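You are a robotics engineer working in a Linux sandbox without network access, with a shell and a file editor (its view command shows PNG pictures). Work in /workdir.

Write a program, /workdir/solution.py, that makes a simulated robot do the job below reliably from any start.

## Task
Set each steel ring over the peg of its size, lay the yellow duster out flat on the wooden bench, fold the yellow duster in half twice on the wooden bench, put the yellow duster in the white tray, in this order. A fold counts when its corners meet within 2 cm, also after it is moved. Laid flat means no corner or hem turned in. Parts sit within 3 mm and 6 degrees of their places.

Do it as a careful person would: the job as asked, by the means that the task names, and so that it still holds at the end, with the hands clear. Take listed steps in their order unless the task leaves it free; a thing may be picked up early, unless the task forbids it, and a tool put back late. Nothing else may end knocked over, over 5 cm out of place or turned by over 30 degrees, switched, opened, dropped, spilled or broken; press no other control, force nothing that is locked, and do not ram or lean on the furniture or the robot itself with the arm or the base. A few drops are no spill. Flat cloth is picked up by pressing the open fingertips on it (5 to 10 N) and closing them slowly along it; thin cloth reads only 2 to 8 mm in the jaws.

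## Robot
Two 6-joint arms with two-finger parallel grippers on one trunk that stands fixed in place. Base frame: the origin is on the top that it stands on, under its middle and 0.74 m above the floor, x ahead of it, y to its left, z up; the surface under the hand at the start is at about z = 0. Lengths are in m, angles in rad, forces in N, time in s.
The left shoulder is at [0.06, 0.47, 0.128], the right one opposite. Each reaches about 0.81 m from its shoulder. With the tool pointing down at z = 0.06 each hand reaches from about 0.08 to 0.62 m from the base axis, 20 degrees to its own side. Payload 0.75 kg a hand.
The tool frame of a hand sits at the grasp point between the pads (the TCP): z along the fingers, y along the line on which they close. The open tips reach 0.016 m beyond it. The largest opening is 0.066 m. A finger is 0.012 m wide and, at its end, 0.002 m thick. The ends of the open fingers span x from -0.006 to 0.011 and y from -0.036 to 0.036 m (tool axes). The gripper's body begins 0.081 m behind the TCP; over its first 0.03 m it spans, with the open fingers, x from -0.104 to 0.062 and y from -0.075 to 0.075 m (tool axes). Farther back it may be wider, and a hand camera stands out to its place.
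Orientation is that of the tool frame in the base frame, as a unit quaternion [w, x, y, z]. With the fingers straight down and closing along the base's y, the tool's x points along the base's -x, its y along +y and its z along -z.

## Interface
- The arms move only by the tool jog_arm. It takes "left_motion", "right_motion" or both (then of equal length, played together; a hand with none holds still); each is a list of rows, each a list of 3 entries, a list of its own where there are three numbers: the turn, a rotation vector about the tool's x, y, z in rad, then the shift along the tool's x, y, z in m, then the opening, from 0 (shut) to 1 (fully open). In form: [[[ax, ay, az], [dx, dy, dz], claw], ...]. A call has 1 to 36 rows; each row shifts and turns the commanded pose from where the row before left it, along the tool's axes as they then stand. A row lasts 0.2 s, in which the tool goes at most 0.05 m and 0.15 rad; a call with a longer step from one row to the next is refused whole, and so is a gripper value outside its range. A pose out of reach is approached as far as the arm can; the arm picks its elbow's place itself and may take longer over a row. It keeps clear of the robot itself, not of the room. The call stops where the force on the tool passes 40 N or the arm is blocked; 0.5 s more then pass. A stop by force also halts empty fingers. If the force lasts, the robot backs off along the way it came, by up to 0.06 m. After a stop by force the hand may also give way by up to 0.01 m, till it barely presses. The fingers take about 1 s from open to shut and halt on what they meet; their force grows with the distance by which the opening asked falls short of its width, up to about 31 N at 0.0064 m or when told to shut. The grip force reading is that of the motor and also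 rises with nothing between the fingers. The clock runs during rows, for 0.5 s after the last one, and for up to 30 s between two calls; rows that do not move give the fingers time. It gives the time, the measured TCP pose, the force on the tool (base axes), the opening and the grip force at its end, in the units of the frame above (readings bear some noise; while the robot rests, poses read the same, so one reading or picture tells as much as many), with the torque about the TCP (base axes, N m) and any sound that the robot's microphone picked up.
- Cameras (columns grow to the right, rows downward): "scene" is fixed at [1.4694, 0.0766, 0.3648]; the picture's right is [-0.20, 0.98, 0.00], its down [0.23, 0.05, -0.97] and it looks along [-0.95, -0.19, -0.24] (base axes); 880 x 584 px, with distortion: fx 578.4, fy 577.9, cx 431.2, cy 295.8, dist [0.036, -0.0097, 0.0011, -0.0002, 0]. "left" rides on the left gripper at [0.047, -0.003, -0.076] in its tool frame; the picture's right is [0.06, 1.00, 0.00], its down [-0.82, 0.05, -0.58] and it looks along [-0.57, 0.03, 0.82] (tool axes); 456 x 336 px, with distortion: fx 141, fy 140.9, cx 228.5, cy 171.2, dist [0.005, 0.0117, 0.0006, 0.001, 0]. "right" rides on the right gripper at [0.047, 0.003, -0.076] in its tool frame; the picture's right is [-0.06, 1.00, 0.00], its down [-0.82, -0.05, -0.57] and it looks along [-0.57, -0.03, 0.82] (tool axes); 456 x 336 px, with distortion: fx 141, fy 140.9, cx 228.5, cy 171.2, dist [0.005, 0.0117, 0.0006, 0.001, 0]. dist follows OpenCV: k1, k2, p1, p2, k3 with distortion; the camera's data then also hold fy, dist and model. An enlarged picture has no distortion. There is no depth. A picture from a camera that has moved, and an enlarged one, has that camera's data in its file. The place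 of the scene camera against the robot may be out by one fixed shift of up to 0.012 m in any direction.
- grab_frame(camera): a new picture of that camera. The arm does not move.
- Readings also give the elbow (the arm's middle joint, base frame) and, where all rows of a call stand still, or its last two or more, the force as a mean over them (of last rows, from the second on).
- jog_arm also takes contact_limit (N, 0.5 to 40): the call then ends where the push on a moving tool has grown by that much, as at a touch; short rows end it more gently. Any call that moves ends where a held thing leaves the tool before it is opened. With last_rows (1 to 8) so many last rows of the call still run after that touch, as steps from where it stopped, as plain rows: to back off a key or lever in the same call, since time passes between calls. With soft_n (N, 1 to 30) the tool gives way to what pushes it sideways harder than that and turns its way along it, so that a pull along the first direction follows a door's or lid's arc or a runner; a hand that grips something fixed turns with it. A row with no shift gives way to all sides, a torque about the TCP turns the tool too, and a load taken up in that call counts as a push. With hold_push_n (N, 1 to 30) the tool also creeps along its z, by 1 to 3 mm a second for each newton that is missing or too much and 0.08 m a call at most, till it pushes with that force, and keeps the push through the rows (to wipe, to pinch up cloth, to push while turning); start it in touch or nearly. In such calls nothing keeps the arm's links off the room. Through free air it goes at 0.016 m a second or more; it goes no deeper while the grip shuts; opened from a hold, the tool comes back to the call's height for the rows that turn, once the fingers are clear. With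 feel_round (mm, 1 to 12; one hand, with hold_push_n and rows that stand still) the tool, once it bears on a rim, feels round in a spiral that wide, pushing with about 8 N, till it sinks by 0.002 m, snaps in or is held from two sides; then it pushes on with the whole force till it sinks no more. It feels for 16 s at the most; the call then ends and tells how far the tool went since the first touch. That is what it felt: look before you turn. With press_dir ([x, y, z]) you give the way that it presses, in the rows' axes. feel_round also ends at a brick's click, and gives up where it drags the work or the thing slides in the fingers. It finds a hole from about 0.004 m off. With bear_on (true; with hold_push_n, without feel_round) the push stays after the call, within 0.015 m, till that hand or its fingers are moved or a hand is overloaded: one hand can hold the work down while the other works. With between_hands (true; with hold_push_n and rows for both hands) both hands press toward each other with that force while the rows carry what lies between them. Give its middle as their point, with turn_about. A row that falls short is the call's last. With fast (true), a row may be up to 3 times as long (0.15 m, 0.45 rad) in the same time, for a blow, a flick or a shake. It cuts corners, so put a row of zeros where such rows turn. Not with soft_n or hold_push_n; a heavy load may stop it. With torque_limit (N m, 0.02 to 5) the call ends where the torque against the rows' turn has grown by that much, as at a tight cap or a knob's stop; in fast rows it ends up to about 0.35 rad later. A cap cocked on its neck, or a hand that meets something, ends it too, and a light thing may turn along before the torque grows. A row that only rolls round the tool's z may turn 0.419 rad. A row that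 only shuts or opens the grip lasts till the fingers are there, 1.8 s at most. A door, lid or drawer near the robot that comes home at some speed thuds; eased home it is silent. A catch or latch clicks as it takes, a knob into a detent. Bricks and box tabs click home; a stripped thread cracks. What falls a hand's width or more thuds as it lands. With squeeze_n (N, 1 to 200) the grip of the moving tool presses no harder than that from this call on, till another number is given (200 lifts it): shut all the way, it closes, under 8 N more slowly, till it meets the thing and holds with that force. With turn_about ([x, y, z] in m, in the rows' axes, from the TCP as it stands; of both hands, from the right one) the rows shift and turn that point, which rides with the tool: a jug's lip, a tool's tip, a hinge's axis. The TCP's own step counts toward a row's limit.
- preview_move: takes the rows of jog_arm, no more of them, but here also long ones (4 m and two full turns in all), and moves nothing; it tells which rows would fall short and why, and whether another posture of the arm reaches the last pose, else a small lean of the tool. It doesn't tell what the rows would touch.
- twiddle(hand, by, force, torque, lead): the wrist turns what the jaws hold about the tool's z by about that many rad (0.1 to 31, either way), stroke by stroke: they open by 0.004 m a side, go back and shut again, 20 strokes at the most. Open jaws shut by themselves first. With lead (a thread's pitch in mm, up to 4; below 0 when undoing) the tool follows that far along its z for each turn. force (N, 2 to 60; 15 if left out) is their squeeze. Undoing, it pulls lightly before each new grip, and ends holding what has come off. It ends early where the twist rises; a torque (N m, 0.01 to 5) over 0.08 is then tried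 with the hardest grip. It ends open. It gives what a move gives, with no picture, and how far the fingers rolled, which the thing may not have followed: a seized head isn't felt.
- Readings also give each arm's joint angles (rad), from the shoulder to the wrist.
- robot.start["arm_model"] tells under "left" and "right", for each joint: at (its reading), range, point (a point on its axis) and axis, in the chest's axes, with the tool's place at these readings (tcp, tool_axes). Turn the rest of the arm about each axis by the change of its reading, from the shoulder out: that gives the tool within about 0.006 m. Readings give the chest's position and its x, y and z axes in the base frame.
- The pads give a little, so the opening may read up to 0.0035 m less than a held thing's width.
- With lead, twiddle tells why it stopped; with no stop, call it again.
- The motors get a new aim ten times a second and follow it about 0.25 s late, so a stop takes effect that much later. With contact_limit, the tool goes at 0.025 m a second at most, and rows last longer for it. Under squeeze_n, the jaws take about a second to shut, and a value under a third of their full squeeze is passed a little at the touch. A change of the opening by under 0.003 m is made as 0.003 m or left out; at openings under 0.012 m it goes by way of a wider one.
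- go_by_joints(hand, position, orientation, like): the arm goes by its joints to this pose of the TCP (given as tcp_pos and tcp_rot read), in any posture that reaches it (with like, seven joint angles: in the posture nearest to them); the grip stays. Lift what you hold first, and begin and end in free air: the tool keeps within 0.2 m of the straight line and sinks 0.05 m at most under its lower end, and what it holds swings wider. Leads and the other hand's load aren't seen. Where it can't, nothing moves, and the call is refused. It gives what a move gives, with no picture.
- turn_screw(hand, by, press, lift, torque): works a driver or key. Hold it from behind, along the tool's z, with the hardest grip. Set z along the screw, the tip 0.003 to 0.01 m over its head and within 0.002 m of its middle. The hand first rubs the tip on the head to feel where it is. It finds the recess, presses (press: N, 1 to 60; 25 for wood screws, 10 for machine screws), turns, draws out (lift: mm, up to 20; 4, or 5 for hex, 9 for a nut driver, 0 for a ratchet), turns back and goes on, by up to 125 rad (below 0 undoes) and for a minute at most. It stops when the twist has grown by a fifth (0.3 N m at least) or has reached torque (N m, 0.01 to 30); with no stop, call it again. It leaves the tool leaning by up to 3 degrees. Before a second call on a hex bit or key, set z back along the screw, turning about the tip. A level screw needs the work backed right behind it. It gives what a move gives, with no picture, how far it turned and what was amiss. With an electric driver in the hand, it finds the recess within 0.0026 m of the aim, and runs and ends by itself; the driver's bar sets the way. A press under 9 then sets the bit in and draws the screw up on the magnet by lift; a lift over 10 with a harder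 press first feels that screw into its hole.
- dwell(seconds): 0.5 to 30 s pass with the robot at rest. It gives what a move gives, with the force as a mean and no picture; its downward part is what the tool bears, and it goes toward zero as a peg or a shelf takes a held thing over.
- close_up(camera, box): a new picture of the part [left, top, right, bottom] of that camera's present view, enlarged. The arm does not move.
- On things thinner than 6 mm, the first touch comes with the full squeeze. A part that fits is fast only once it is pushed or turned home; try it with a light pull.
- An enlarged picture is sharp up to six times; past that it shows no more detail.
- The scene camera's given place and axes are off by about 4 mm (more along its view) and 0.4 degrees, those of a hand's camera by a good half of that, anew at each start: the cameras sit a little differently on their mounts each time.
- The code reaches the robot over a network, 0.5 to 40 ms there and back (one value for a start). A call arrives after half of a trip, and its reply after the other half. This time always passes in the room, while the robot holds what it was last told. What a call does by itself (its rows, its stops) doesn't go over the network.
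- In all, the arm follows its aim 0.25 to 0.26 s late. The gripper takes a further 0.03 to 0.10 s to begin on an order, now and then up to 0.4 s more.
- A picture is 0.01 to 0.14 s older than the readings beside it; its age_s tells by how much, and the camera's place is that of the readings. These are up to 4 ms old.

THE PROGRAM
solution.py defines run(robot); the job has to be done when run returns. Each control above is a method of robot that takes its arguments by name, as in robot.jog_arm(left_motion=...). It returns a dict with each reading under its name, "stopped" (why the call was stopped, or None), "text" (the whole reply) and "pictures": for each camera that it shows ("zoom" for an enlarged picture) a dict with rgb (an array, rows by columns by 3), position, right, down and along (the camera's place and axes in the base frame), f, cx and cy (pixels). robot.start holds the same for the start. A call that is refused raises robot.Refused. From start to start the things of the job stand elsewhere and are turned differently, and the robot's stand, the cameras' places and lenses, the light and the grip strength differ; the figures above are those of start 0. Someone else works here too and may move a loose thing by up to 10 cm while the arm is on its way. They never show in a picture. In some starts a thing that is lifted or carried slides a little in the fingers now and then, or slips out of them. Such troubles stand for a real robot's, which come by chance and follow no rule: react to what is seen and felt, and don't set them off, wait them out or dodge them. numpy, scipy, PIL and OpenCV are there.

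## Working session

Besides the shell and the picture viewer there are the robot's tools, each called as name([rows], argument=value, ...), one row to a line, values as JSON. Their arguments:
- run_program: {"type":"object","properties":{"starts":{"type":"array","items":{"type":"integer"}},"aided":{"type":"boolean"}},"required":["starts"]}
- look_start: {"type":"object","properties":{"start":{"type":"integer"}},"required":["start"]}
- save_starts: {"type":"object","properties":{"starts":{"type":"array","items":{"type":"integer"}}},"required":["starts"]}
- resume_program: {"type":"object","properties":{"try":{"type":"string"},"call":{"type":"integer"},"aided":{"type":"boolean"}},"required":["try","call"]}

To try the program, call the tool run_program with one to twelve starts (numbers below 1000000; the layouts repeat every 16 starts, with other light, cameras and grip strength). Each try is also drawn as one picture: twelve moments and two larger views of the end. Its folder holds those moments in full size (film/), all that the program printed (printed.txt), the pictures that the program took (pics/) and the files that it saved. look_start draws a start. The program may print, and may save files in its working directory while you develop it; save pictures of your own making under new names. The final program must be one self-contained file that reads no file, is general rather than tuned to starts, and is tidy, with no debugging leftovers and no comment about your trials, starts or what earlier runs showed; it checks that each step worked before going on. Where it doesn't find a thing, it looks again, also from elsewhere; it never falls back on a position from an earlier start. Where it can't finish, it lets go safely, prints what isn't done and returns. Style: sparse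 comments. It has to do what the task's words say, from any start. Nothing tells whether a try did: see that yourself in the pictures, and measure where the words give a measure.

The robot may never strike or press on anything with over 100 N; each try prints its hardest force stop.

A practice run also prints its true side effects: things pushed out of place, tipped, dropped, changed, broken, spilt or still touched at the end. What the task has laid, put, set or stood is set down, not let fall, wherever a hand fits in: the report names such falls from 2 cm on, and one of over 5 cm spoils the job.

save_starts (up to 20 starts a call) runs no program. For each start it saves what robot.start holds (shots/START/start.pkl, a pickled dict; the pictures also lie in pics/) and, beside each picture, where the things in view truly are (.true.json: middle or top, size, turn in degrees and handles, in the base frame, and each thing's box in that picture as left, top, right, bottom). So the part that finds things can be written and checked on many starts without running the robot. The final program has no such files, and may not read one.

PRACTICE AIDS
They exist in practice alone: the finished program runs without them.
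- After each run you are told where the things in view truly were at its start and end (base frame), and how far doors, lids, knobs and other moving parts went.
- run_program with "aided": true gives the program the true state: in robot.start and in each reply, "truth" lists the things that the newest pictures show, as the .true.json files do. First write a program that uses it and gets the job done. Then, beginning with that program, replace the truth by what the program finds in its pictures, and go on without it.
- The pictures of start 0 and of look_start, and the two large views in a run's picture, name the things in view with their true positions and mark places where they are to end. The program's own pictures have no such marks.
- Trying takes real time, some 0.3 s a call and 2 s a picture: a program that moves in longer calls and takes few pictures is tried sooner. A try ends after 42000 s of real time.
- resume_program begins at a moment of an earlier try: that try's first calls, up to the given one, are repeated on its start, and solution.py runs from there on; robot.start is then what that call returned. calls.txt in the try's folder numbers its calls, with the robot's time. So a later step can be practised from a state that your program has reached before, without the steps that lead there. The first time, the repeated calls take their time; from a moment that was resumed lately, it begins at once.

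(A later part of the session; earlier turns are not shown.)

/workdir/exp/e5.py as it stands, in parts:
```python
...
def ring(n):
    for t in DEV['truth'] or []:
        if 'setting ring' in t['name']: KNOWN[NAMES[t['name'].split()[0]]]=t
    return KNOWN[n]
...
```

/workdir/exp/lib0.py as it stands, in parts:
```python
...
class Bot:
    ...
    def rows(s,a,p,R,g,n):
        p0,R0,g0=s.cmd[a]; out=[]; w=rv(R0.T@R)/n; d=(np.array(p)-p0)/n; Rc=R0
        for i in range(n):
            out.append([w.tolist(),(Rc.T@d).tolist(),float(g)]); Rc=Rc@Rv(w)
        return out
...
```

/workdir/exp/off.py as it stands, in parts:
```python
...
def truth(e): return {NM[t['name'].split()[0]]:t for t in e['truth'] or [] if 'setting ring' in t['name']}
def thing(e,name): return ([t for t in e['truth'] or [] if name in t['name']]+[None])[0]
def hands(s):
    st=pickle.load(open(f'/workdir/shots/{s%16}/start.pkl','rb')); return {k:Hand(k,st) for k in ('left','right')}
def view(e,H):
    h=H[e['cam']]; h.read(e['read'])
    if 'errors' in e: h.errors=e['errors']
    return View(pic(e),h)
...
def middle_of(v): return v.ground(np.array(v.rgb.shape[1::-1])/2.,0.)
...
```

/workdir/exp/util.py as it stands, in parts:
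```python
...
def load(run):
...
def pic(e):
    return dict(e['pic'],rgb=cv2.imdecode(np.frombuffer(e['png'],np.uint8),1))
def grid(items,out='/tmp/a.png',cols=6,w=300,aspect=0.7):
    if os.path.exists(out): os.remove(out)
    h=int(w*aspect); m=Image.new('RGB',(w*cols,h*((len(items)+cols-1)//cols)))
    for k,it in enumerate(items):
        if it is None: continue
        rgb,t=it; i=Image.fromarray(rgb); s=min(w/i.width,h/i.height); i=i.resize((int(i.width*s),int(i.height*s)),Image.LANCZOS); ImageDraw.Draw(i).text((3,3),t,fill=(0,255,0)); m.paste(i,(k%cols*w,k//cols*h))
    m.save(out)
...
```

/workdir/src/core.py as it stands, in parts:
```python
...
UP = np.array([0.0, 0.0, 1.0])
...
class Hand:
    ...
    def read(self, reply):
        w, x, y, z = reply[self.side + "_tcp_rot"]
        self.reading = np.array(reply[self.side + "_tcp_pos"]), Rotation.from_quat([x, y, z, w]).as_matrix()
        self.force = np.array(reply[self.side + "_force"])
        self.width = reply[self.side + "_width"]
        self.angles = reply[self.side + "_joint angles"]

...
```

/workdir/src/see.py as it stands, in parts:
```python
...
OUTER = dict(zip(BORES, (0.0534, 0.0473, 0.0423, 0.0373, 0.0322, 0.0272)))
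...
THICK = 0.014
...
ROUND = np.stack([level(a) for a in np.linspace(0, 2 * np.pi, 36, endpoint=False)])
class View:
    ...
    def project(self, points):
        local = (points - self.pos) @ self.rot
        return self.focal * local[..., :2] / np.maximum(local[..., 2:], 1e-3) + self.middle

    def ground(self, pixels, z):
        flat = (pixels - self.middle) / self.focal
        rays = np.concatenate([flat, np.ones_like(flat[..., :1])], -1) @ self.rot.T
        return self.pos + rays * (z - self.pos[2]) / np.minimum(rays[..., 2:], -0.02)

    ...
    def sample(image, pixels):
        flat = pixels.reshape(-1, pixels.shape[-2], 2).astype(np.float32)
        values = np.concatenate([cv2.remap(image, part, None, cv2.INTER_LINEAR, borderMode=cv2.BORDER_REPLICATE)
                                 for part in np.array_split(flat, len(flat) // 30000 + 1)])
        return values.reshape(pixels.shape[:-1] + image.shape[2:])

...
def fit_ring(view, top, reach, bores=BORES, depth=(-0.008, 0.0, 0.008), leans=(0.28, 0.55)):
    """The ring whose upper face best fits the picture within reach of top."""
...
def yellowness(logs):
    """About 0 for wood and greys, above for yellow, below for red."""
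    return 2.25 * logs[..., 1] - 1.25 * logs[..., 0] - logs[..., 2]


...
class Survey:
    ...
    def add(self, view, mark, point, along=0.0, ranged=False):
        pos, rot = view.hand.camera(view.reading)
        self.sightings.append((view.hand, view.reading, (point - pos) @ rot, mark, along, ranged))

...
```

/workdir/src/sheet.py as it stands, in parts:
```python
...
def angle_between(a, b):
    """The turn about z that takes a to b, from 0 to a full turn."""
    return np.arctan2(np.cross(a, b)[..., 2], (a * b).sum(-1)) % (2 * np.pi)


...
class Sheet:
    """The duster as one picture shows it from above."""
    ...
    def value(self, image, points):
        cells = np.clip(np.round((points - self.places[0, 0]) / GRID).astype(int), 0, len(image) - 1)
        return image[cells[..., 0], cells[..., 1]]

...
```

View /tmp/a.png

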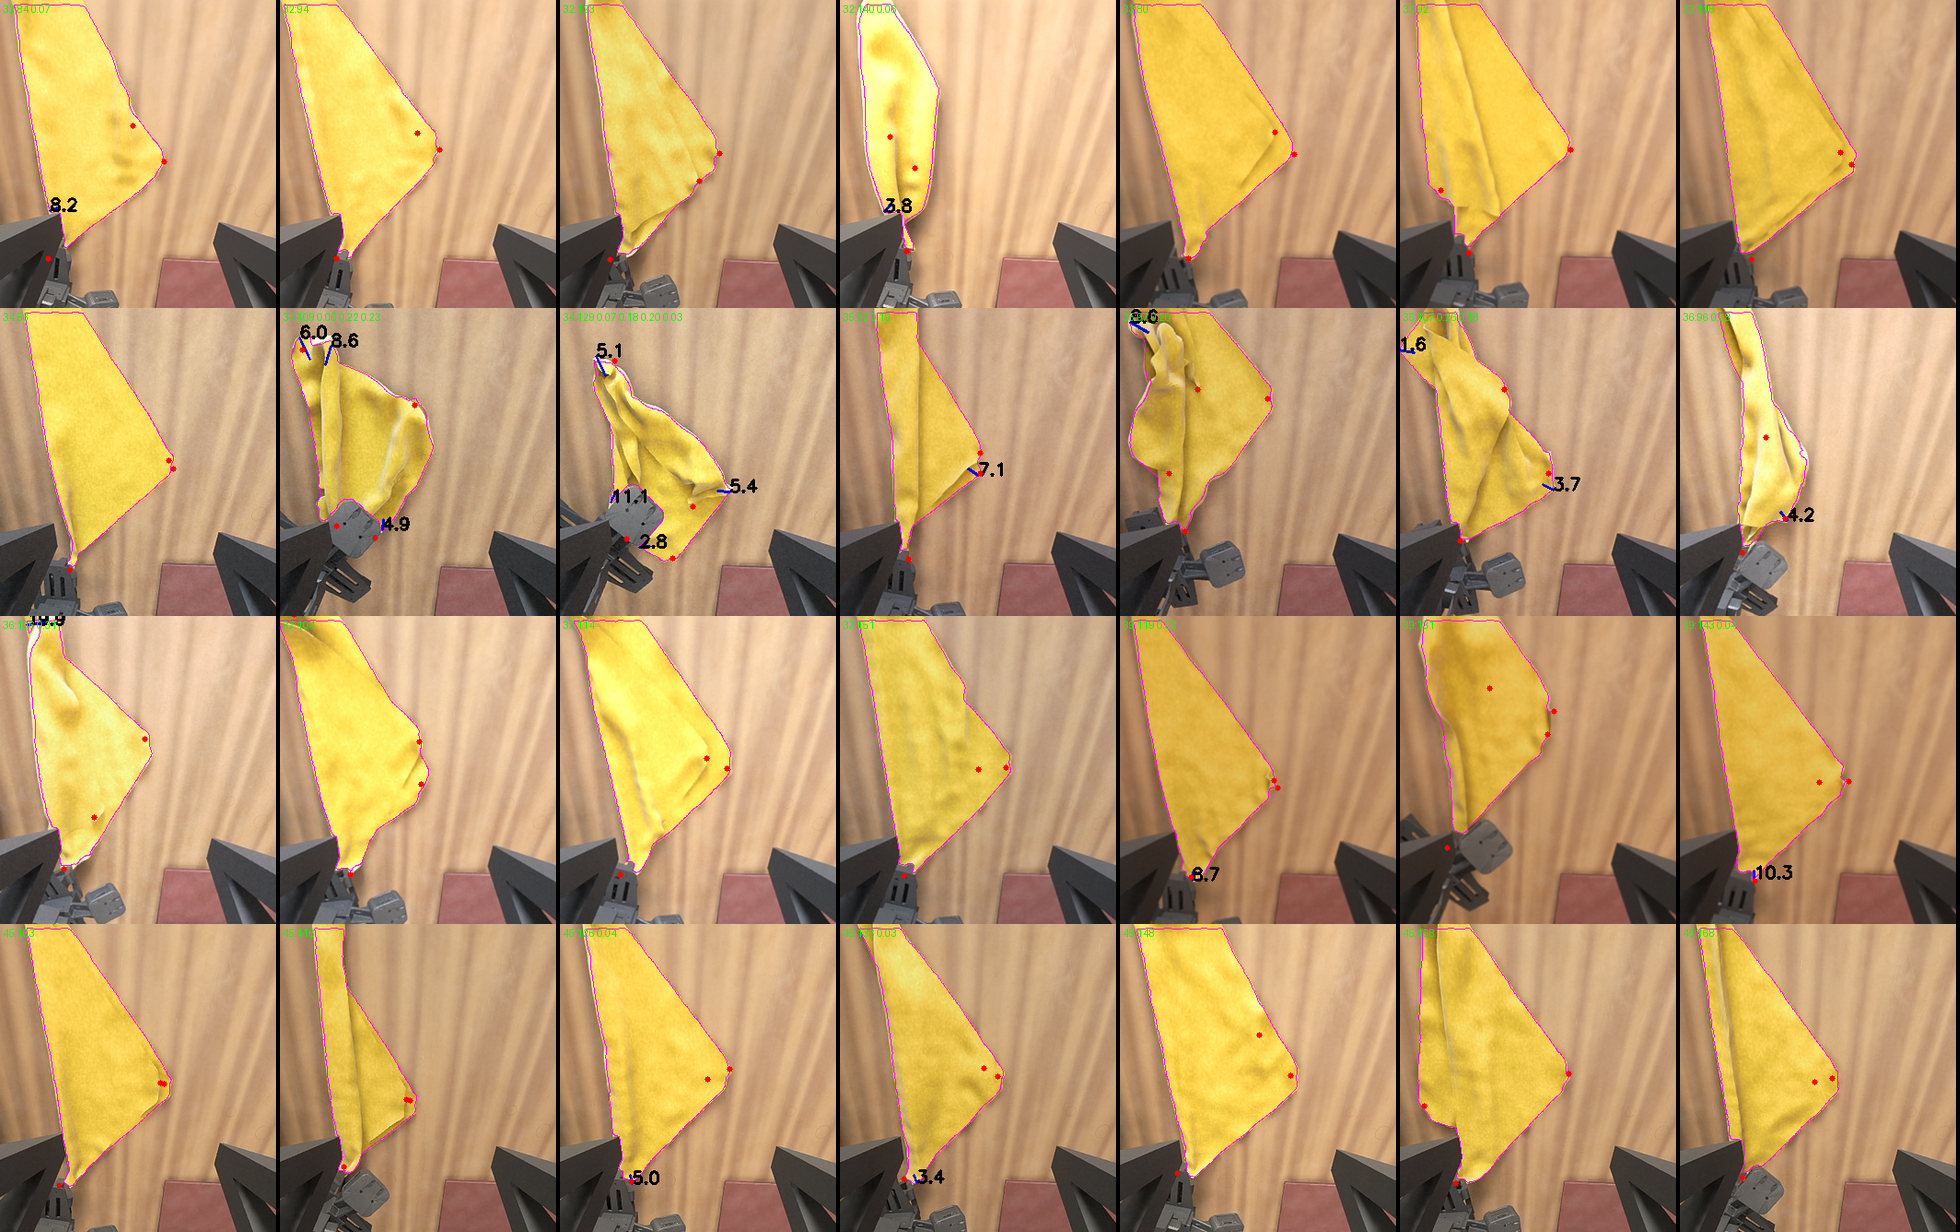

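```bash
cd /workdir && cat > /tmp/g.py <<'E'
exec(open('/workdir/exp/off.py').read())
for s in (33,34,45):
    L=load(f'016_start{s}'); H=hands(s)
    for k,e in enumerate(L):
        if e['tag']=='apex':
            v=view(e,H); sh=Sheet(v,np.array([.3,.085+.1*(s==41),0]),.25); T=thing(e,'yellow duster')
            o=sh.outline; i=o[:,0].argmax(); r=[]
            for n in (22,35,50,70):
                a=angle_between(np.roll(o,-n,0)-o,np.roll(o,n,0)-o); r.append(a[np.arange(i-15,i+15)%len(o)].min())
            print(s,e['n'],o[i],np.round(r,2),sh.value(sh.hidden,o[i]), np.array(T['own_corners'])[np.argsort(-np.array(T['own_corners'])[:,0])[:2]].tolist())
E
python3 /tmp/g.py
```

```text
33 54 [0.3578 0.0949 0.    ] [1.79 1.73 1.69 1.66] 0 [[0.364, 0.092, 0.002], [0.28, 0.015, 0.011]]
33 80 [0.3579 0.0932 0.    ] [2.32 2.04 1.9  1.8 ] 0 [[0.362, 0.088, 0.001], [0.328, 0.116, 0.002]]
33 92 [0.3531 0.1024 0.    ] [2.3  2.02 1.86 1.78] 0 [[0.355, 0.094, 0.011], [0.186, -0.075, 0.045]]
33 104 [0.3624 0.0771 0.    ] [2.   1.82 1.74 1.68] 0 [[0.366, 0.07, 0.001], [0.243, 0.147, 0.001]]
33 116 [0.3653 0.0863 0.    ] [2.38 2.17 1.96 1.83] 0 [[0.36, 0.074, 0.001], [0.34, 0.089, 0.001]]
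33 126 [0.2888 0.0778 0.    ] [2.2  2.34 2.35 2.32] 0 [[0.286, 0.054, 0.001], [0.264, 0.049, 0.001]]
34 56 [0.3547 0.0932 0.    ] [2.25 2.09 1.96 1.89] 0 [[0.356, 0.08, 0.001], [0.347, 0.092, 0.001]]
34 66 [0.3638 0.1572 0.    ] [2.57 2.63 2.62 2.35] 0 [[0.347, 0.186, 0.001], [0.319, -0.082, 0.001]]
34 78 [0.3457 0.1154 0.    ] [1.91 1.82 1.74 1.7 ] 0 [[0.318, 0.008, 0.008], [0.307, 0.098, 0.016]]
34 109 [0.3204 0.1095 0.    ] [2.42 2.43 2.43 2.21] 0 [[0.289, 0.159, 0.004], [0.229, -0.038, 0.017]]
34 129 [0.3548 0.047  0.    ] [1.92 2.   1.95 1.92] 0 [[0.293, 0.021, 0.016], [0.257, -0.092, 0.001]]
45 65 [0.3681 0.0762 0.    ] [1.85 1.78 1.77 1.74] 0 [[0.366, 0.081, 0.001], [0.356, 0.08, 0.001]]
45 91 [0.3668 0.0949 0.    ] [2.26 2.11 1.96 1.87] 0 [[0.354, 0.089, 0.001], [0.302, 0.102, 0.007]]
45 103 [0.3563 0.0588 0.    ] [2.36 2.16 2.02 1.92] 0 [[0.346, 0.073, 0.001], [0.339, 0.075, 0.006]]
45 116 [0.3009 0.0457 0.    ] [2.53 2.22 2.06 1.93] 0 [[0.291, 0.041, 0.001], [0.285, 0.044, 0.004]]
45 126 [0.3519 0.0893 0.    ] [2.37 2.21 2.   1.88] 0 [[0.35, 0.094, 0.007], [0.318, 0.077, 0.001]]
45 136 [0.3414 0.0855 0.    ] [2.37 2.24 2.03 1.9 ] 0 [[0.332, 0.084, 0.011], [0.31, 0.093, 0.007]]
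45 148 [0.3668 0.0704 0.    ] [2.34 2.21 2.08 1.91] 0 [[0.355, 0.085, 0.001], [0.301, 0.134, 0.005]]
45 158 [0.3516 0.0828 0.    ] [2.42 2.21 1.99 1.9 ] 0 [[0.35, 0.088, 0.005], [0.167, 0.267, 0.041]]
45 168 [0.3366 0.0641 0.    ] [2.35 2.19 2.07 1.9 ] 0 [[0.325, 0.079, 0.001], [0.298, 0.073, 0.001]]
```

```bash
cd /workdir && python3 - <<'E'
import sys; sys.path.insert(0,'exp')
from util import *
items=[]
for s,a,b in ((33,290,392),(36,309,405),(45,257,345),(37,514,626)):
    L=[e for e in load(f'016_start{s}') if a<e['t']<b and not e['tag'].startswith(('hang','over'))]
    R=[]
    for e in L:
        im=pic(e)['rgb']
        if e['cam']!='scene': im=im[40:300,70:390]
        R.append((im,f"{s}:{e['n']} {e['tag']} {e['cam'][0]} {e['t']:.0f}"))
    items+=(R+[None]*14)[:14]
grid(items,cols=7,w=285,aspect=.76)
E
for s in 33 36 45 37; do grep -E "^(PINCH|   corners|DUSTER down|DOWN)" runs/016_start$s/log.txt | sed -n 5,23p | cut -c1-150 | grep -v ^DOWN; echo; done
```

```text
PINCH apex left 33 off [ 0.8  1.1 -2.1] F 7.6 w 1.8 OK
   corners from tips [[-145, -199, 6], [6, -4, 2], [-174, 158, -25], [-34, -82, -21]]
DUSTER down apex open 0.96 top 0.019 own [[174, -57, 19], [166, 209, 9], [435, 240, 1], [443, -47, 1]] sides [266 271 287 270] diag [396 377]
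PINCH pair left 33 off [ 1.5  0.1 -1.6] F 11.0 w 1.8 OK
   corners from tips [[-239, -280, -31], [-239, 0, -23], [6, -2, 2], [8, -247, 1]]
PINCH pair right 33 off [-1.4  0.1  0.5] F 6.5 w 1.6 OK
   corners from tips [[-239, -35, -31], [-239, 245, -23], [6, 243, 2], [8, -2, 1]]
DUSTER down pair open 0.98 top 0.02 own [[448, -48, 1], [435, 242, 1], [168, 212, 10], [171, -45, 5]] sides [290 269 257 277] diag [382 390]
PINCH pair left 33 off [-0.8  0.5 -1.4] F 11.1 w 1.8 OK
   corners from tips [[29, -235, 31], [6, 0, 7], [-238, 8, -19], [-220, -262, -22]]
PINCH pair right 33 off [-2.2 -0.6  0.5] F 7.5 w 1.8 OK
   corners from tips [[15, 4, 20], [-8, 239, -4], [-252, 247, -30], [-234, -23, -33]]
DUSTER down pair open 0.97 top 0.023 own [[159, -45, 19], [167, 213, 14], [437, 235, 1], [432, -40, 1]] sides [258 271 275 274] diag [395 367]

PINCH apex left 33 off [ 0.1  1.4 -0.5] F 7.8 w 1.8 OK
   corners from tips [[-146, -178, 6], [-87, -25, -35], [-156, 169, -11], [6, 3, 17]]
DUSTER down apex open 0.89 top 0.018 own [[173, -53, 15], [413, -73, 1], [444, 218, 1], [169, 212, 18]] sides [241 293 276 265] diag [384 376]
PINCH pair left 33 off [0.8 1.  0.2] F 7.6 w 1.8 OK
   corners from tips [[-233, -234, -15], [-20, -219, 4], [5, 7, 1], [-241, 33, -32]]
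PINCH pair right 33 off [-2.9 -1.1 -0.5] F 8.8 w 1.5 OK
   corners from tips [[-209, -7, -15], [4, 8, 4], [29, 234, 1], [-217, 260, -32]]
DUSTER down pair open 0.94 top 0.015 own [[428, -67, 5], [163, -44, 4], [171, 213, 4], [427, 221, 1]] sides [266 257 256 288] diag [380 374]
PINCH pair left 33 off [0.6 1.1 0.1] F 8.8 w 1.8 OK
   corners from tips [[-2, -230, 7], [-226, -239, -23], [-219, 12, -11], [4, 8, 16]]
PINCH pair right 33 off [-0.   0.  -0.7] F 8.9 w 1.8 OK
   corners from tips [[-4, -1, 15], [-228, -10, -15], [-221, 241, -3], [2, 237, 24]]
DUSTER down pair open 0.95 top 0.021 own [[170, -51, 13], [421, -46, 1], [444, 229, 1], [172, 216, 21]] sides [251 276 273 267] diag [392 362]

PINCH apex left 33 off [0.6 0.7 1.4] F 10.8 w 1.8 OK
   corners from tips [[-138, -193, 3], [37, -5, -35], [-148, 202, -33], [0, -1, 0]]
DUSTER down apex open 0.94 top 0.021 own [[158, -50, 16], [424, -54, 1], [439, 236, 1], [165, 211, 12]] sides [266 290 275 261] diag [401 371]
PINCH pair left 33 off [1.1 2.  1.1] F 7.8 w 1.6 OK
   corners from tips [[-249, -253, -24], [-11, -224, 2], [-4, 7, 11], [-231, 17, -27]]
PINCH pair right 33 off [-0.1  0.7  1.1] F 9.7 w 2.0 OK
   corners from tips [[-241, -28, -24], [-3, 1, 2], [4, 232, 11], [-223, 242, -27]]
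DUSTER down pair open 0.96 top 0.022 own [[425, -84, 1], [162, -49, 12], [168, 222, 21], [433, 204, 1]] sides [266 271 266 288] diag [400 371]
PINCH pair left 33 off [1.9 0.3 1.1] F 8.5 w 1.6 OK
   corners from tips [[-6, -217, 0], [-236, -229, -24], [-240, 49, -32], [-3, 6, 2]]
PINCH pair right 33 off [-2.2 -0.9  1.3] F 6.8 w 1.8 OK
   corners from tips [[1, 4, -1], [-229, -8, -25], [-233, 270, -33], [4, 227, 1]]
DUSTER down pair open 0.96 top 0.025 own [[160, -44, 10], [426, -47, 7], [433, 233, 3], [168, 217, 13]] sides [266 280 266 261] diag [389 369]

PINCH apex left 33 off [ 1.4 -0.7 -1.9] F 8.1 w 2.0 OK
   corners from tips [[-134, -188, 15], [-83, -27, -30], [-164, 167, -26], [0, -1, 2]]
DUSTER down apex open 0.89 top 0.025 own [[172, -43, 18], [438, -17, 1], [407, 271, 1], [170, 213, 3]] sides [268 290 244 256] diag [393 353]
PINCH pair left 33 off [ 0.4  2.3 -2. ] F 9.9 w 1.7 OK
   corners from tips [[-217, -298, -28], [29, -245, 21], [5, -5, 23], [-224, -38, -21]]
PINCH pair right 33 off [-0.8  1.1 -4. ] F 6.2 w 1.4 OK
   corners from tips [[-246, -58, -39], [0, -5, 10], [-24, 235, 12], [-253, 202, -32]]
DUSTER down pair open 0.95 top 0.021 own [[431, -66, 1], [162, -37, 8], [165, 218, 21], [426, 209, 1]] sides [271 255 262 275] diag [390 361]
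PINCH pair left 33 off [ 2.  -0.2 -0.9] F 7.5 w 1.4 OK
   corners from tips [[220, -21, -8], [-13, 4, 13], [-29, 240, -22], [243, 216, -34]]
PINCH pair right 33 off [-1.4  0.5 -3.2] F 8.7 w 1.7 OK
   corners from tips [[2, -3, 4], [-231, 22, 24], [-247, 258, -11], [25, 234, -23]]
DUSTER down pair open 0.89 top 0.024 own [[159, -25, 9], [173, 216, 15], [430, 240, 10], [426, -40, 1]] sides [241 258 280 268] diag [379 360]
```

View /tmp/a.png

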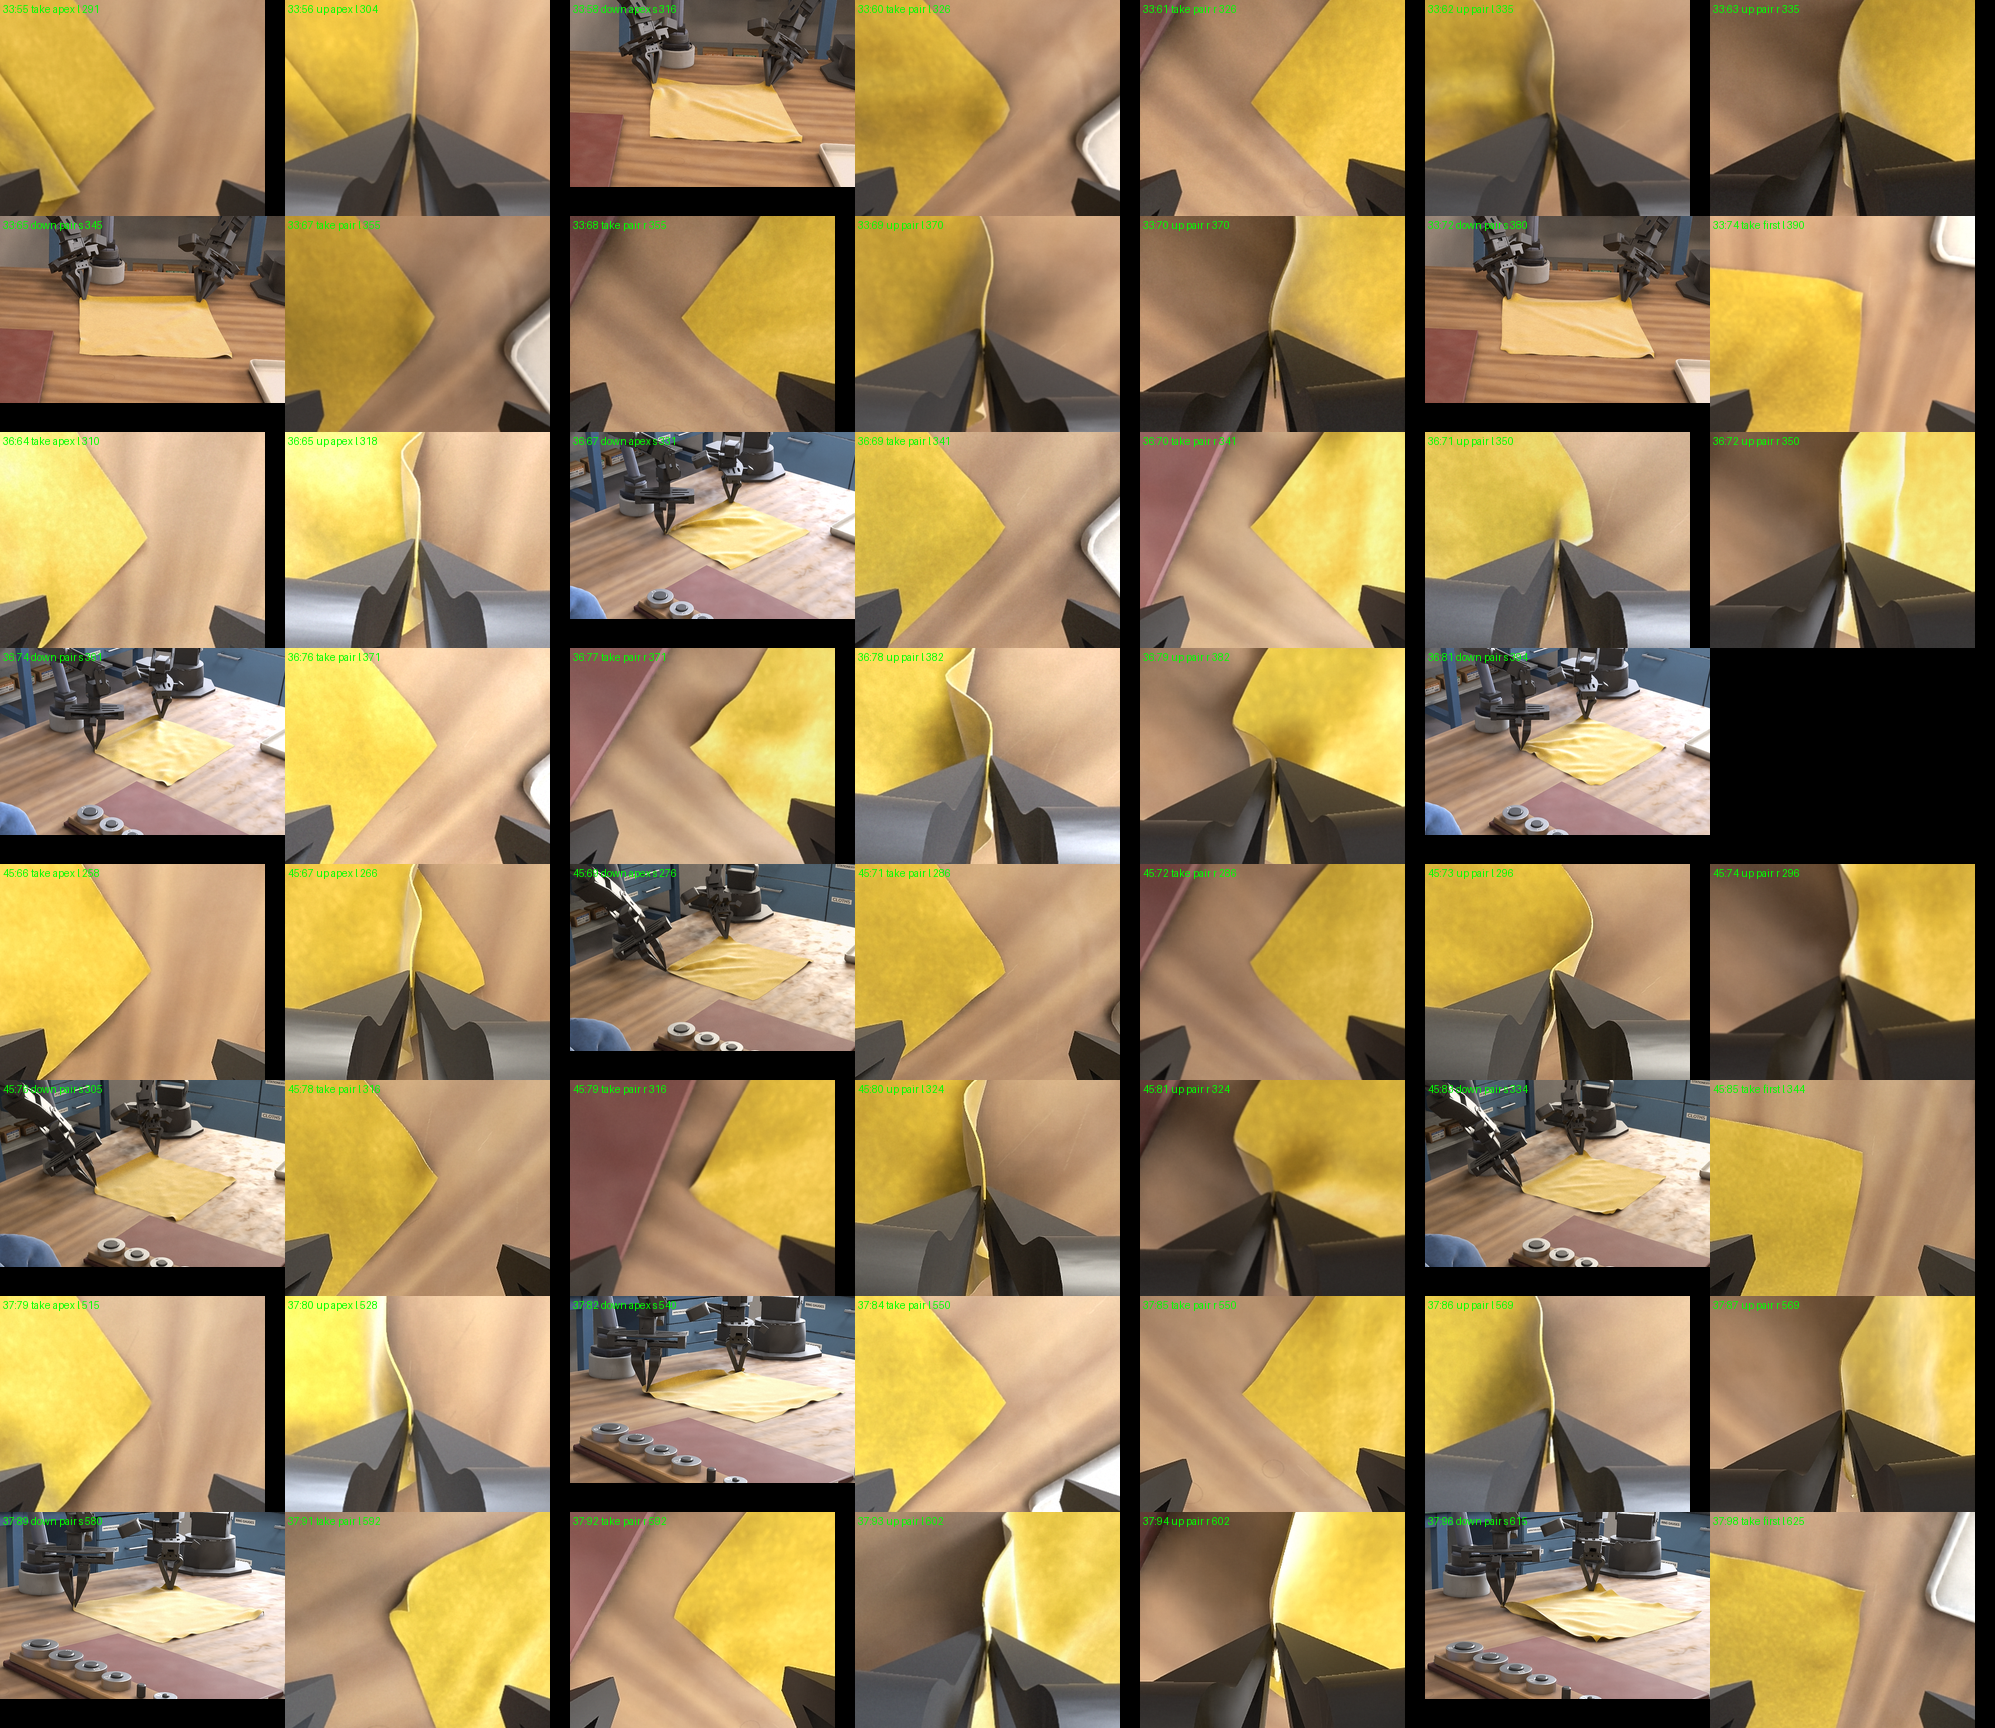

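```bash
cd /workdir
grep -nE "^(GRASP|TROUBLE)" runs/016_start32/log.txt | head -30 | cut -c1-150; n=$(grep -n "^GRASP right 30" runs/016_start32/log.txt | head -1 | cut -d: -f1); sed -n "$((n-6)),$((n+16))p" runs/016_start32/log.txt | cut -c1-200
```

```text
102:GRASP right 8 [ 0.2628 -0.1395  0.0071] tilt 0 swing 0 tool 16 err [0.8 1.5 0.1] 0
161:GRASP right 24 [ 0.3712 -0.1182  0.017 ] tilt 0 swing 0 tool 0 err [ 1.2  0.8 -0. ] 0
199:GRASP right 16 [ 0.5056 -0.175   0.0169] tilt 0 swing 0 tool 0 err [ 0.6  0.  -0.1] 0
240:GRASP right 12 [ 0.4753 -0.0586  0.0071] tilt 0 swing 0 tool 5 err [ 1.3 -0.6  0.1] 0
309:GRASP right 30 [ 0.6572 -0.1899  0.0074] tilt 0 swing 10 tool 18 err [ 5.2  0.1 -9.6] 0
320:TROUBLE the 30 mm ring was not gripped well
326:GRASP left 20 [0.5858 0.0505 0.0069] tilt 0 swing 0 tool 23 err [ 0.8 -1.5 -0.1] 0
350:GRASP right 20 [ 0.2592 -0.0397  0.007 ] tilt 0 swing 0 tool 0 err [ 1.2  0.3 -0. ] 0
385:GRASP right 30 [ 0.6584 -0.1905  0.0072] tilt 0 swing 10 tool 18 err [ 5.4  0.5 -9.8] 0
396:TROUBLE the 30 mm ring was not gripped well
402:GRASP right 30 [ 0.6584 -0.1915  0.0072] tilt 0 swing 50 tool 30 err [ 4.4  0.5 -9.8] 0
416:TROUBLE the 30 mm ring was not gripped well
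422:GRASP right 30 [ 0.6586 -0.1914  0.0072] tilt 0 swing -10 tool 18 err [ 3.6  0.6 -9.8] 0
433:TROUBLE the 30 mm ring was not gripped well
439:GRASP right 30 [ 0.6583 -0.1907  0.0072] tilt 0 swing 10 tool 18 err [ 3.3  0.3 -9.8] 0
453:TROUBLE the 30 mm ring was not gripped well
459:GRASP right 30 [ 0.6585 -0.1914  0.0072] tilt 0 swing 10 tool 18 err [ 3.5  0.6 -9.8] 0
466:TROUBLE the 30 mm ring was not gripped well
472:GRASP right 30 [ 0.6583 -0.1915  0.0072] tilt 0 swing 50 tool 30 err [ 3.3 -0.5 -9.8] 0
480:TROUBLE the 30 mm ring was not gripped well
486:GRASP right 30 [ 0.6578 -0.1913  0.0072] tilt 0 swing -20 tool 18 err [ 2.8 -0.3 -9.8] 0
500:TROUBLE the 30 mm ring was not gripped well
506:GRASP right 30 [ 0.6577 -0.1917  0.0072] tilt 0 swing 10 tool 18 err [ 1.7 -0.7 -9.8] 0
675:TROUBLE no second corner shows
729:TROUBLE no second corner shows
776:TROUBLE the duster is not to be seen
909:TROUBLE no second corner shows
959:TROUBLE the right hand does not reach [0.29 0.26 0.  ]
1015:TROUBLE no second corner shows
1046:TROUBLE no corner trails
PLACED 12 score 0.93 off [-0.8 -0.8] z 39.8 tilt 0.5 true [  1.2  -1.  -10. ] 0
  [625s t=160.1 #159] R [0.636, -0.199, 0.111, 0.44, 0.36, 0.0] e [-3.1, -0.3, -6.1][8, -13, -17] F [3.0, 2.2, 1.4] w 65.9
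  pic 47 right ring30
   ring 30 [ 0.6533 -0.1906  0.0227] 0 0.95
   survey misses [0.3815 1.4374] 44
   survey misses [0.5417 2.286 ] 44
GRASP right 30 [ 0.6572 -0.1899  0.0074] tilt 0 swing 10 tool 18 err [ 5.2  0.1 -9.6] 0
  [633s t=162.1 #161] R [0.656, -0.187, 0.052, 0.622, 0.35, -0.0] e [3.3, -10.8, -10.4][-9, -27, -20] F [14.5, 5.4, 2.6] w 65.5
  [639s t=163.2 #162] R [0.651, -0.181, 0.045, 0.622, 0.347, 0.02] e [-0.0, -6.0, -11.4][2, -26, -18] F [1.5, 0.6, -0.9] w 65.9
   ease [-3.3615  4.7986 -1.0262 11.4569  1.6497  2.0965]
  [643s t=164.6 #163] R [0.657, -0.19, 0.044, 0.602, 0.337, 0.009] e [-0.9, -5.0, -16.7][-3, -35, -14] F [13.7, 7.9, 0.4] w 65.9
  [646s t=165.4 #164] R [0.656, -0.187, 0.052, 0.616, 0.355, 0.014] e [-0.7, -6.1, -21.3][-3, -40, -10] F [16.7, 7.2, -1.0] w 65.9
   ease [ 0.1739 -1.1208 -4.5216  0.2668 -4.6911  3.7441]
  [649s t=166.3 #165] R [0.656, -0.187, 0.04, 0.616, 0.355, 0.014] e [-0.3, -5.5, -13.2][-2, -28, -12] F [15.6, 6.4, 2.8] w 65.9
  [654s t=167.1 #166] R [0.656, -0.187, 0.032, 0.616, 0.355, 0.014] e [0.4, -4.8, -5.1][2, -15, -14] F [12.0, 5.5, 6.7] w 65.9
  [658s t=167.8 #167] R [0.656, -0.187, 0.024, 0.616, 0.355, 0.014] e [2.1, -3.8, 3.1][5, -2, -14] F [8.0, 3.2, 9.6] w 65.9
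  [662s t=169.0 #168] R [0.656, -0.187, 0.066, 0.616, 0.355, 0.014] e [-1.5, -5.9, -5.7][10, -20, -16] F [-13.7, -6.0, -0.5] w 65.9
TROUBLE the 30 mm ring was not gripped well
  [672s t=172.2 #169] L [0.567, 0.065, 0.103, -0.674, 0.4, -0.0] e [2.1, 2.6, -0.3][9, -12, 2] F [-13.5, 10.4, -2.2] w 65.9 R [0.3, -0.33, 0.23, 0.528, 0.0, 0.0] e [-0.1, -3.0, -1.7][1, -4, -18] F [6.
  pic 48 left ring20
   ring 20 [0.5859 0.0504 0.0138] 0 0.89
   survey misses [0.5208 2.2959] 45
   survey misses [0.5289 2.3022] 45
```

```bash
cd /workdir && for s in 35 37 41 42 46; do echo == $s; grep -E "^(GRASP|TROUBLE)" runs/016_start$s/log.txt | grep -B1 -E "TROUBLE the [0-9]" | grep -v '^--' | cut -c1-130 | paste - - | sed 's/TROUBLE the//' | head -9; done
```

```text
== 35
GRASP right 24 [ 0.6161 -0.13    0.0078] tilt 0 swing 10 tool 16 err [ 6.1  3.  -9.2] 0	 24 mm ring was not gripped well
GRASP right 24 [ 0.6164 -0.1294  0.0072] tilt 0 swing 30 tool 18 err [ 6.4  3.6 -9.8] 0	 24 mm ring was not gripped well
GRASP right 24 [ 0.6157 -0.1299  0.0072] tilt 0 swing -10 tool 16 err [ 5.7  3.1 -9.8] 0	 24 mm ring was not gripped well
== 37
GRASP right 8 [ 0.3517 -0.2022  0.0126] tilt 17 swing 71 tool 33 err [-2.3  3.8  0.6] 26	 8 mm ring was not gripped well
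GRASP right 30 [ 0.6326 -0.2074  0.0077] tilt 0 swing 30 tool 11 err [ 6.6  8.6 -9.3] 0	 30 mm ring was not gripped well
GRASP right 30 [ 0.632  -0.2071  0.0072] tilt 0 swing -20 tool 11 err [ 6.   8.9 -9.8] 0	 30 mm ring was not gripped well
 12 mm ring is not where it was	GRASP right 30 [ 0.6324 -0.2077  0.0072] tilt 0 swing 40 tool 14 err [ 6.4  8.3 -9.8] 0
 30 mm ring was not gripped well	GRASP right 8 [ 0.6861 -0.0966  0.0199] tilt 27 swing 20 tool 42 err [ 21.1 202.4 -13.1] 0
 8 mm ring was not gripped well	GRASP right 8 [ 0.6801 -0.0907  0.0193] tilt 0 swing -20 tool 41 err [ 15.1 208.3 -13.7] 0
 8 mm ring was not gripped well	GRASP right 8 [ 0.6793 -0.0897  0.0221] tilt 1 swing -20 tool 42 err [ 14.3 209.3 -10.9] 0
 8 mm ring was not gripped well	GRASP right 8 [ 0.6793 -0.0899  0.0235] tilt 1 swing 30 tool 46 err [ 14.3 209.1  -9.5] 0
 8 mm ring was not gripped well	GRASP right 8 [ 0.6793 -0.0905  0.0234] tilt 1 swing 20 tool 42 err [ 14.3 208.5  -9.6] 0
== 41
GRASP left 30 [0.6484 0.0375 0.007 ] tilt 0 swing 0 tool 39 err [ 0.4 -0.5  0. ] 0	 30 mm ring was not gripped well
 30 mm ring is not where it was	GRASP right 30 [ 0.2636 -0.0381  0.0069] tilt 0 swing 0 tool 0 err [ 0.6 -2.1 -0.1] 0
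 30 mm ring slipped out	
== 42
GRASP right 16 [ 0.4902 -0.1848  0.0172] tilt 0 swing 0 tool 0 err [-1.8  1.2  0.2] 0	 16 mm ring was not gripped well
 stand or the rings are not to be seen	TROUBLE the 8 mm ring is not where it was
== 46
GRASP right 16 [ 0.5211 -0.2524  0.017 ] tilt 0 swing -20 tool 0 err [ 23.1 -22.4   0. ] 0	 16 mm ring was not gripped well
```

```bash
cd /workdir && cat > /tmp/g.py <<'E'
exec(open('/workdir/exp/off.py').read())
import re
items=[]; rows=[]
for s in (32,33,34,35,36,37,38,39,41,42,45,46):
    L=load(f'016_start{s}'); H=hands(s); done=set()
    for e in L:
        m=re.match(r'ring(\d+)',e['tag'])
        if not m: continue
        b=int(m.group(1)); T=truth(e).get(b)
        if not T or (b,round(T['centre'][0],2)) in done: continue
        done.add((b,round(T['centre'][0],2)))
        v=view(e,H); c=middle_of(v); c=v.ground(np.array(v.rgb.shape[1::-1])/2.,T['centre'][2]+.007)
        r=fit_ring(v,c,0.009)
        around = r.top - THICK * UP + ROUND * (OUTER[r.bore] / 2 + 0.008)
        lg=v.sample(v.logs, v.project(around)); y=yellowness(lg)
        rows.append((T['centre'][2],T['tilt'],s,b,r.bore,round(r.top[2]-T['centre'][2]-.007,4),np.percentile(y,[10,50,90]).round(2),np.median(lg[:,0]-lg[:,1]).round(2),np.median(lg[:,1]-lg[:,2]).round(2), round(r.score,2), round(np.degrees(r.tilt))))
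        if (s,b) in ((32,30),(35,24),(37,30),(37,12),(37,8),(42,16),(46,16),(41,30)): items.append((v.rgb,f"{s} {e['n']} {b}"))
for r in sorted(rows,key=lambda r:r[:3]): print(*r)
grid(items,cols=6,w=300)
E
python3 /tmp/g.py
```

```text
0.007 0 32 8 8 0.0022 [-0.07 -0.05 -0.02] 0.18 0.18 0.89 3
0.007 0 32 12 12 0.0014 [-0.08 -0.06 -0.04] 0.19 0.18 0.92 2
0.007 0 32 20 20 -0.0001 [-0.06 -0.05 -0.03] 0.22 0.23 0.89 0
0.007 0 32 20 20 0.0 [-0.06 -0.03 -0.01] 0.16 0.18 0.89 2
0.007 0 33 30 30 -0.0 [-0.08 -0.06 -0.01] 0.22 0.21 0.93 0
0.007 0 33 12 12 -0.0006 [-0.41 -0.06 -0.02] 0.25 0.1 0.88 0
0.007 0 33 12 12 0.0022 [-0.08 -0.06 -0.05] 0.2 0.2 0.93 3
0.007 0 33 8 8 0.0 [-0.07 -0.05 -0.01] 0.24 0.24 0.87 1
0.007 0 33 8 8 0.0022 [-0.07 -0.06 -0.04] 0.21 0.21 0.92 4
0.007 0 34 24 24 0.0011 [-0.11 -0.09 -0.07] 0.22 0.2 0.93 2
0.007 0 34 8 8 0.0018 [-0.1  -0.09 -0.06] 0.22 0.19 0.93 3
0.007 0 34 12 12 0.0007 [-0.1  -0.08 -0.07] 0.23 0.2 0.93 2
0.007 0 34 20 20 -0.0 [-0.1  -0.09 -0.04] 0.23 0.19 0.9 0
0.007 0 34 20 20 -0.0014 [-0.1  -0.09 -0.05] 0.19 0.17 0.92 1
0.007 0 35 12 12 0.0018 [-0.07 -0.06 -0.04] 0.18 0.17 0.92 3
0.007 0 35 30 30 -0.0006 [-0.08 -0.06 -0.04] 0.18 0.17 0.93 0
0.007 0 36 8 8 0.0012 [-0.07 -0.02 -0.  ] 0.16 0.19 0.9 1
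0.007 0 36 20 20 0.0012 [-0.08 -0.02 -0.  ] 0.16 0.19 0.89 2
0.007 0 36 8 8 0.0029 [-0.07 -0.04 -0.02] 0.16 0.17 0.88 5
0.007 0 36 30 30 -0.0011 [-0.07 -0.04 -0.  ] 0.16 0.18 0.88 2
0.007 0 37 20 20 -0.0038 [-0.05 -0.03 -0.03] 0.2 0.22 0.92 0
0.007 0 37 8 8 -0.0009 [-0.07 -0.04 -0.01] 0.19 0.21 0.91 5
0.007 0 38 20 30 0.0063 [-0.45 -0.4  -0.05] 0.35 0.04 0.04 5
0.007 0 38 8 8 0.003 [-0.11 -0.09 -0.05] 0.21 0.17 0.88 3
0.007 0 38 30 30 -0.0015 [-0.11 -0.08 -0.01] 0.18 0.13 0.9 0
0.007 0 38 30 30 -0.0001 [-0.08 -0.04 -0.02] 0.2 0.2 0.9 1
0.007 0 39 24 24 -0.001 [-0.37 -0.08 -0.06] 0.21 0.18 0.94 1
0.007 0 41 20 20 -0.001 [-0.07 -0.06 -0.03] 0.19 0.18 0.92 1
0.007 0 41 12 12 -0.0002 [-0.07 -0.04 -0.01] 0.17 0.16 0.9 1
0.007 0 41 8 8 0.0008 [-0.08 -0.06  0.01] 0.2 0.18 0.92 1
0.007 0 41 30 30 -0.0005 [-0.07 -0.05 -0.  ] 0.24 0.23 0.92 0
0.007 0 41 30 30 0.0023 [-0.45 -0.07 -0.04] 0.25 0.25 0.06 32
0.007 0 41 30 30 -0.0029 [-0.07 -0.05 -0.02] 0.18 0.19 0.91 0
0.007 0 41 30 30 -0.0018 [-0.07 -0.05 -0.03] 0.19 0.18 0.93 1
0.007 0 42 20 20 0.0031 [-0.07 -0.05 -0.03] 0.2 0.2 0.94 2
0.007 0 45 8 8 0.001 [-0.08 -0.06 -0.05] 0.22 0.2 0.92 2
0.007 0 45 12 12 -0.0005 [-0.43 -0.09 -0.03] 0.22 0.14 0.89 0
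0.007 0 45 30 30 -0.0017 [-0.08 -0.06 -0.04] 0.21 0.22 0.9 2
0.007 0 46 20 30 0.0008 [-0.4  -0.34 -0.01] 0.27 0.03 0.1 9
0.012 12 45 30 30 -0.0017 [-0.37 -0.08 -0.04] 0.23 0.2 0.72 13
0.012 26 37 8 8 0.0011 [-0.38 -0.06 -0.04] 0.2 0.17 0.87 17
0.013 14 36 24 24 -0.0008 [-0.41 -0.05 -0.02] 0.19 0.17 0.93 14
0.013 14 36 30 30 -0.0036 [-0.34 -0.03 -0.  ] 0.18 0.09 0.86 14
0.013 14 41 24 24 -0.0005 [-0.38 -0.06 -0.04] 0.19 0.17 0.9 16
0.013 15 42 24 24 0.0008 [-0.37 -0.06 -0.04] 0.21 0.19 0.94 15
0.013 15 46 24 24 0.0016 [-0.41 -0.06 -0.04] 0.19 0.15 0.9 20
0.013 16 33 24 24 0.0007 [-0.42 -0.06 -0.05] 0.23 0.21 0.95 16
0.013 27 37 12 8 0.0126 [-0.35 -0.05 -0.02] 0.22 0.2 0.64 28
0.014 18 38 24 24 0.0022 [-0.42 -0.07 -0.04] 0.22 0.18 0.87 22
0.014 19 45 20 20 -0.0017 [-0.44 -0.09 -0.06] 0.22 0.18 0.92 19
0.017 0 32 24 24 0.0 [-0.4  -0.07 -0.04] 0.19 0.15 0.92 1
0.017 0 32 16 16 0.0001 [-0.41 -0.38 -0.34] 0.33 0.03 0.95 1
0.017 0 32 30 30 -0.0013 [-0.38 -0.34 -0.  ] 0.3 0.02 0.95 0
0.017 0 32 30 30 -0.0036 [-0.37 -0.34 -0.01] 0.29 0.02 0.96 1
0.017 0 33 20 20 0.001 [-0.41 -0.35 -0.03] 0.33 0.1 0.95 1
0.017 0 33 16 16 0.0016 [-0.4  -0.37 -0.34] 0.36 0.08 0.96 1
0.017 0 34 16 16 0.0002 [-0.43 -0.41 -0.37] 0.36 0.05 0.96 1
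0.017 0 34 30 30 0.0001 [-0.4  -0.11 -0.01] 0.23 0.06 0.94 0
0.017 0 35 20 20 0.0002 [-0.44 -0.35 -0.04] 0.3 0.03 0.95 1
0.017 0 35 8 8 0.0035 [-0.45 -0.39 -0.35] 0.33 0.02 0.95 5
0.017 0 35 16 16 0.0005 [-0.42 -0.38 -0.35] 0.33 0.03 0.96 1
0.017 0 35 24 24 -0.0003 [-0.36 -0.31  0.  ] 0.27 0.03 0.95 0
0.017 0 36 16 16 0.0005 [-0.39 -0.37 -0.34] 0.33 0.04 0.95 2
0.017 0 36 12 12 -0.0012 [-0.38 -0.36 -0.  ] 0.33 0.05 0.95 2
0.017 0 37 24 24 -0.0009 [-0.41 -0.34 -0.31] 0.31 0.05 0.95 1
0.017 0 37 16 16 0.0009 [-0.38 -0.36 -0.34] 0.34 0.06 0.95 2
0.017 0 37 30 30 -0.0019 [-0.37 -0.34  0.01] 0.33 0.07 0.96 2
0.017 0 38 12 12 0.0034 [-0.43 -0.41 -0.37] 0.36 0.03 0.94 3
0.017 0 38 16 16 0.0015 [-0.43 -0.41 -0.39] 0.35 0.02 0.94 2
0.017 0 39 20 20 -0.0004 [-0.39 -0.37 -0.05] 0.33 0.06 0.95 1
0.017 0 39 8 8 0.002 [-0.42 -0.4  -0.38] 0.36 0.04 0.96 3
0.017 0 39 16 16 -0.0 [-0.4  -0.38 -0.34] 0.35 0.05 0.96 1
0.017 0 39 12 12 -0.0006 [-0.4  -0.35  0.01] 0.32 0.05 0.94 1
0.017 0 39 30 30 -0.0018 [-0.39 -0.33  0.03] 0.3 0.05 0.94 1
0.017 0 41 16 16 0.0001 [-0.41 -0.37 -0.34] 0.33 0.05 0.96 0
0.017 0 42 16 16 0.0027 [-0.44 -0.39 -0.36] 0.35 0.05 0.96 2
0.017 0 42 8 8 0.003 [-0.41 -0.39 -0.36] 0.35 0.04 0.95 2
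0.017 0 42 30 30 0.001 [-0.4  -0.33 -0.03] 0.3 0.04 0.95 1
0.017 0 42 16 12 -0.0078 [-0.44 -0.41 -0.39] 0.37 0.05 0.0 0
0.017 0 45 24 24 -0.0 [-0.44 -0.35 -0.07] 0.32 0.06 0.94 3
0.017 0 45 16 16 0.0006 [-0.43 -0.41 -0.34] 0.37 0.05 0.96 2
0.017 0 46 16 16 0.0016 [-0.39 -0.36 -0.33] 0.3 0.02 0.95 2
0.017 0 46 30 30 0.0008 [-0.44 -0.4  -0.08] 0.33 0.02 0.94 2
0.017 0 46 8 8 0.0034 [-0.39 -0.36 -0.34] 0.3 0.01 0.94 3
0.017 0 46 12 12 0.0013 [-0.41 -0.37 -0.02] 0.31 0.01 0.95 1
0.033 0 37 8 8 -0.0125 [-0.36 -0.05  0.  ] 0.22 0.18 0.92 0
0.033 0 37 8 8 -0.0104 [-0.36 -0.05  0.  ] 0.22 0.21 0.92 1
0.033 0 42 8 16 0.0005 [-0.09 -0.05 -0.02] 0.19 0.16 0.09 3
```

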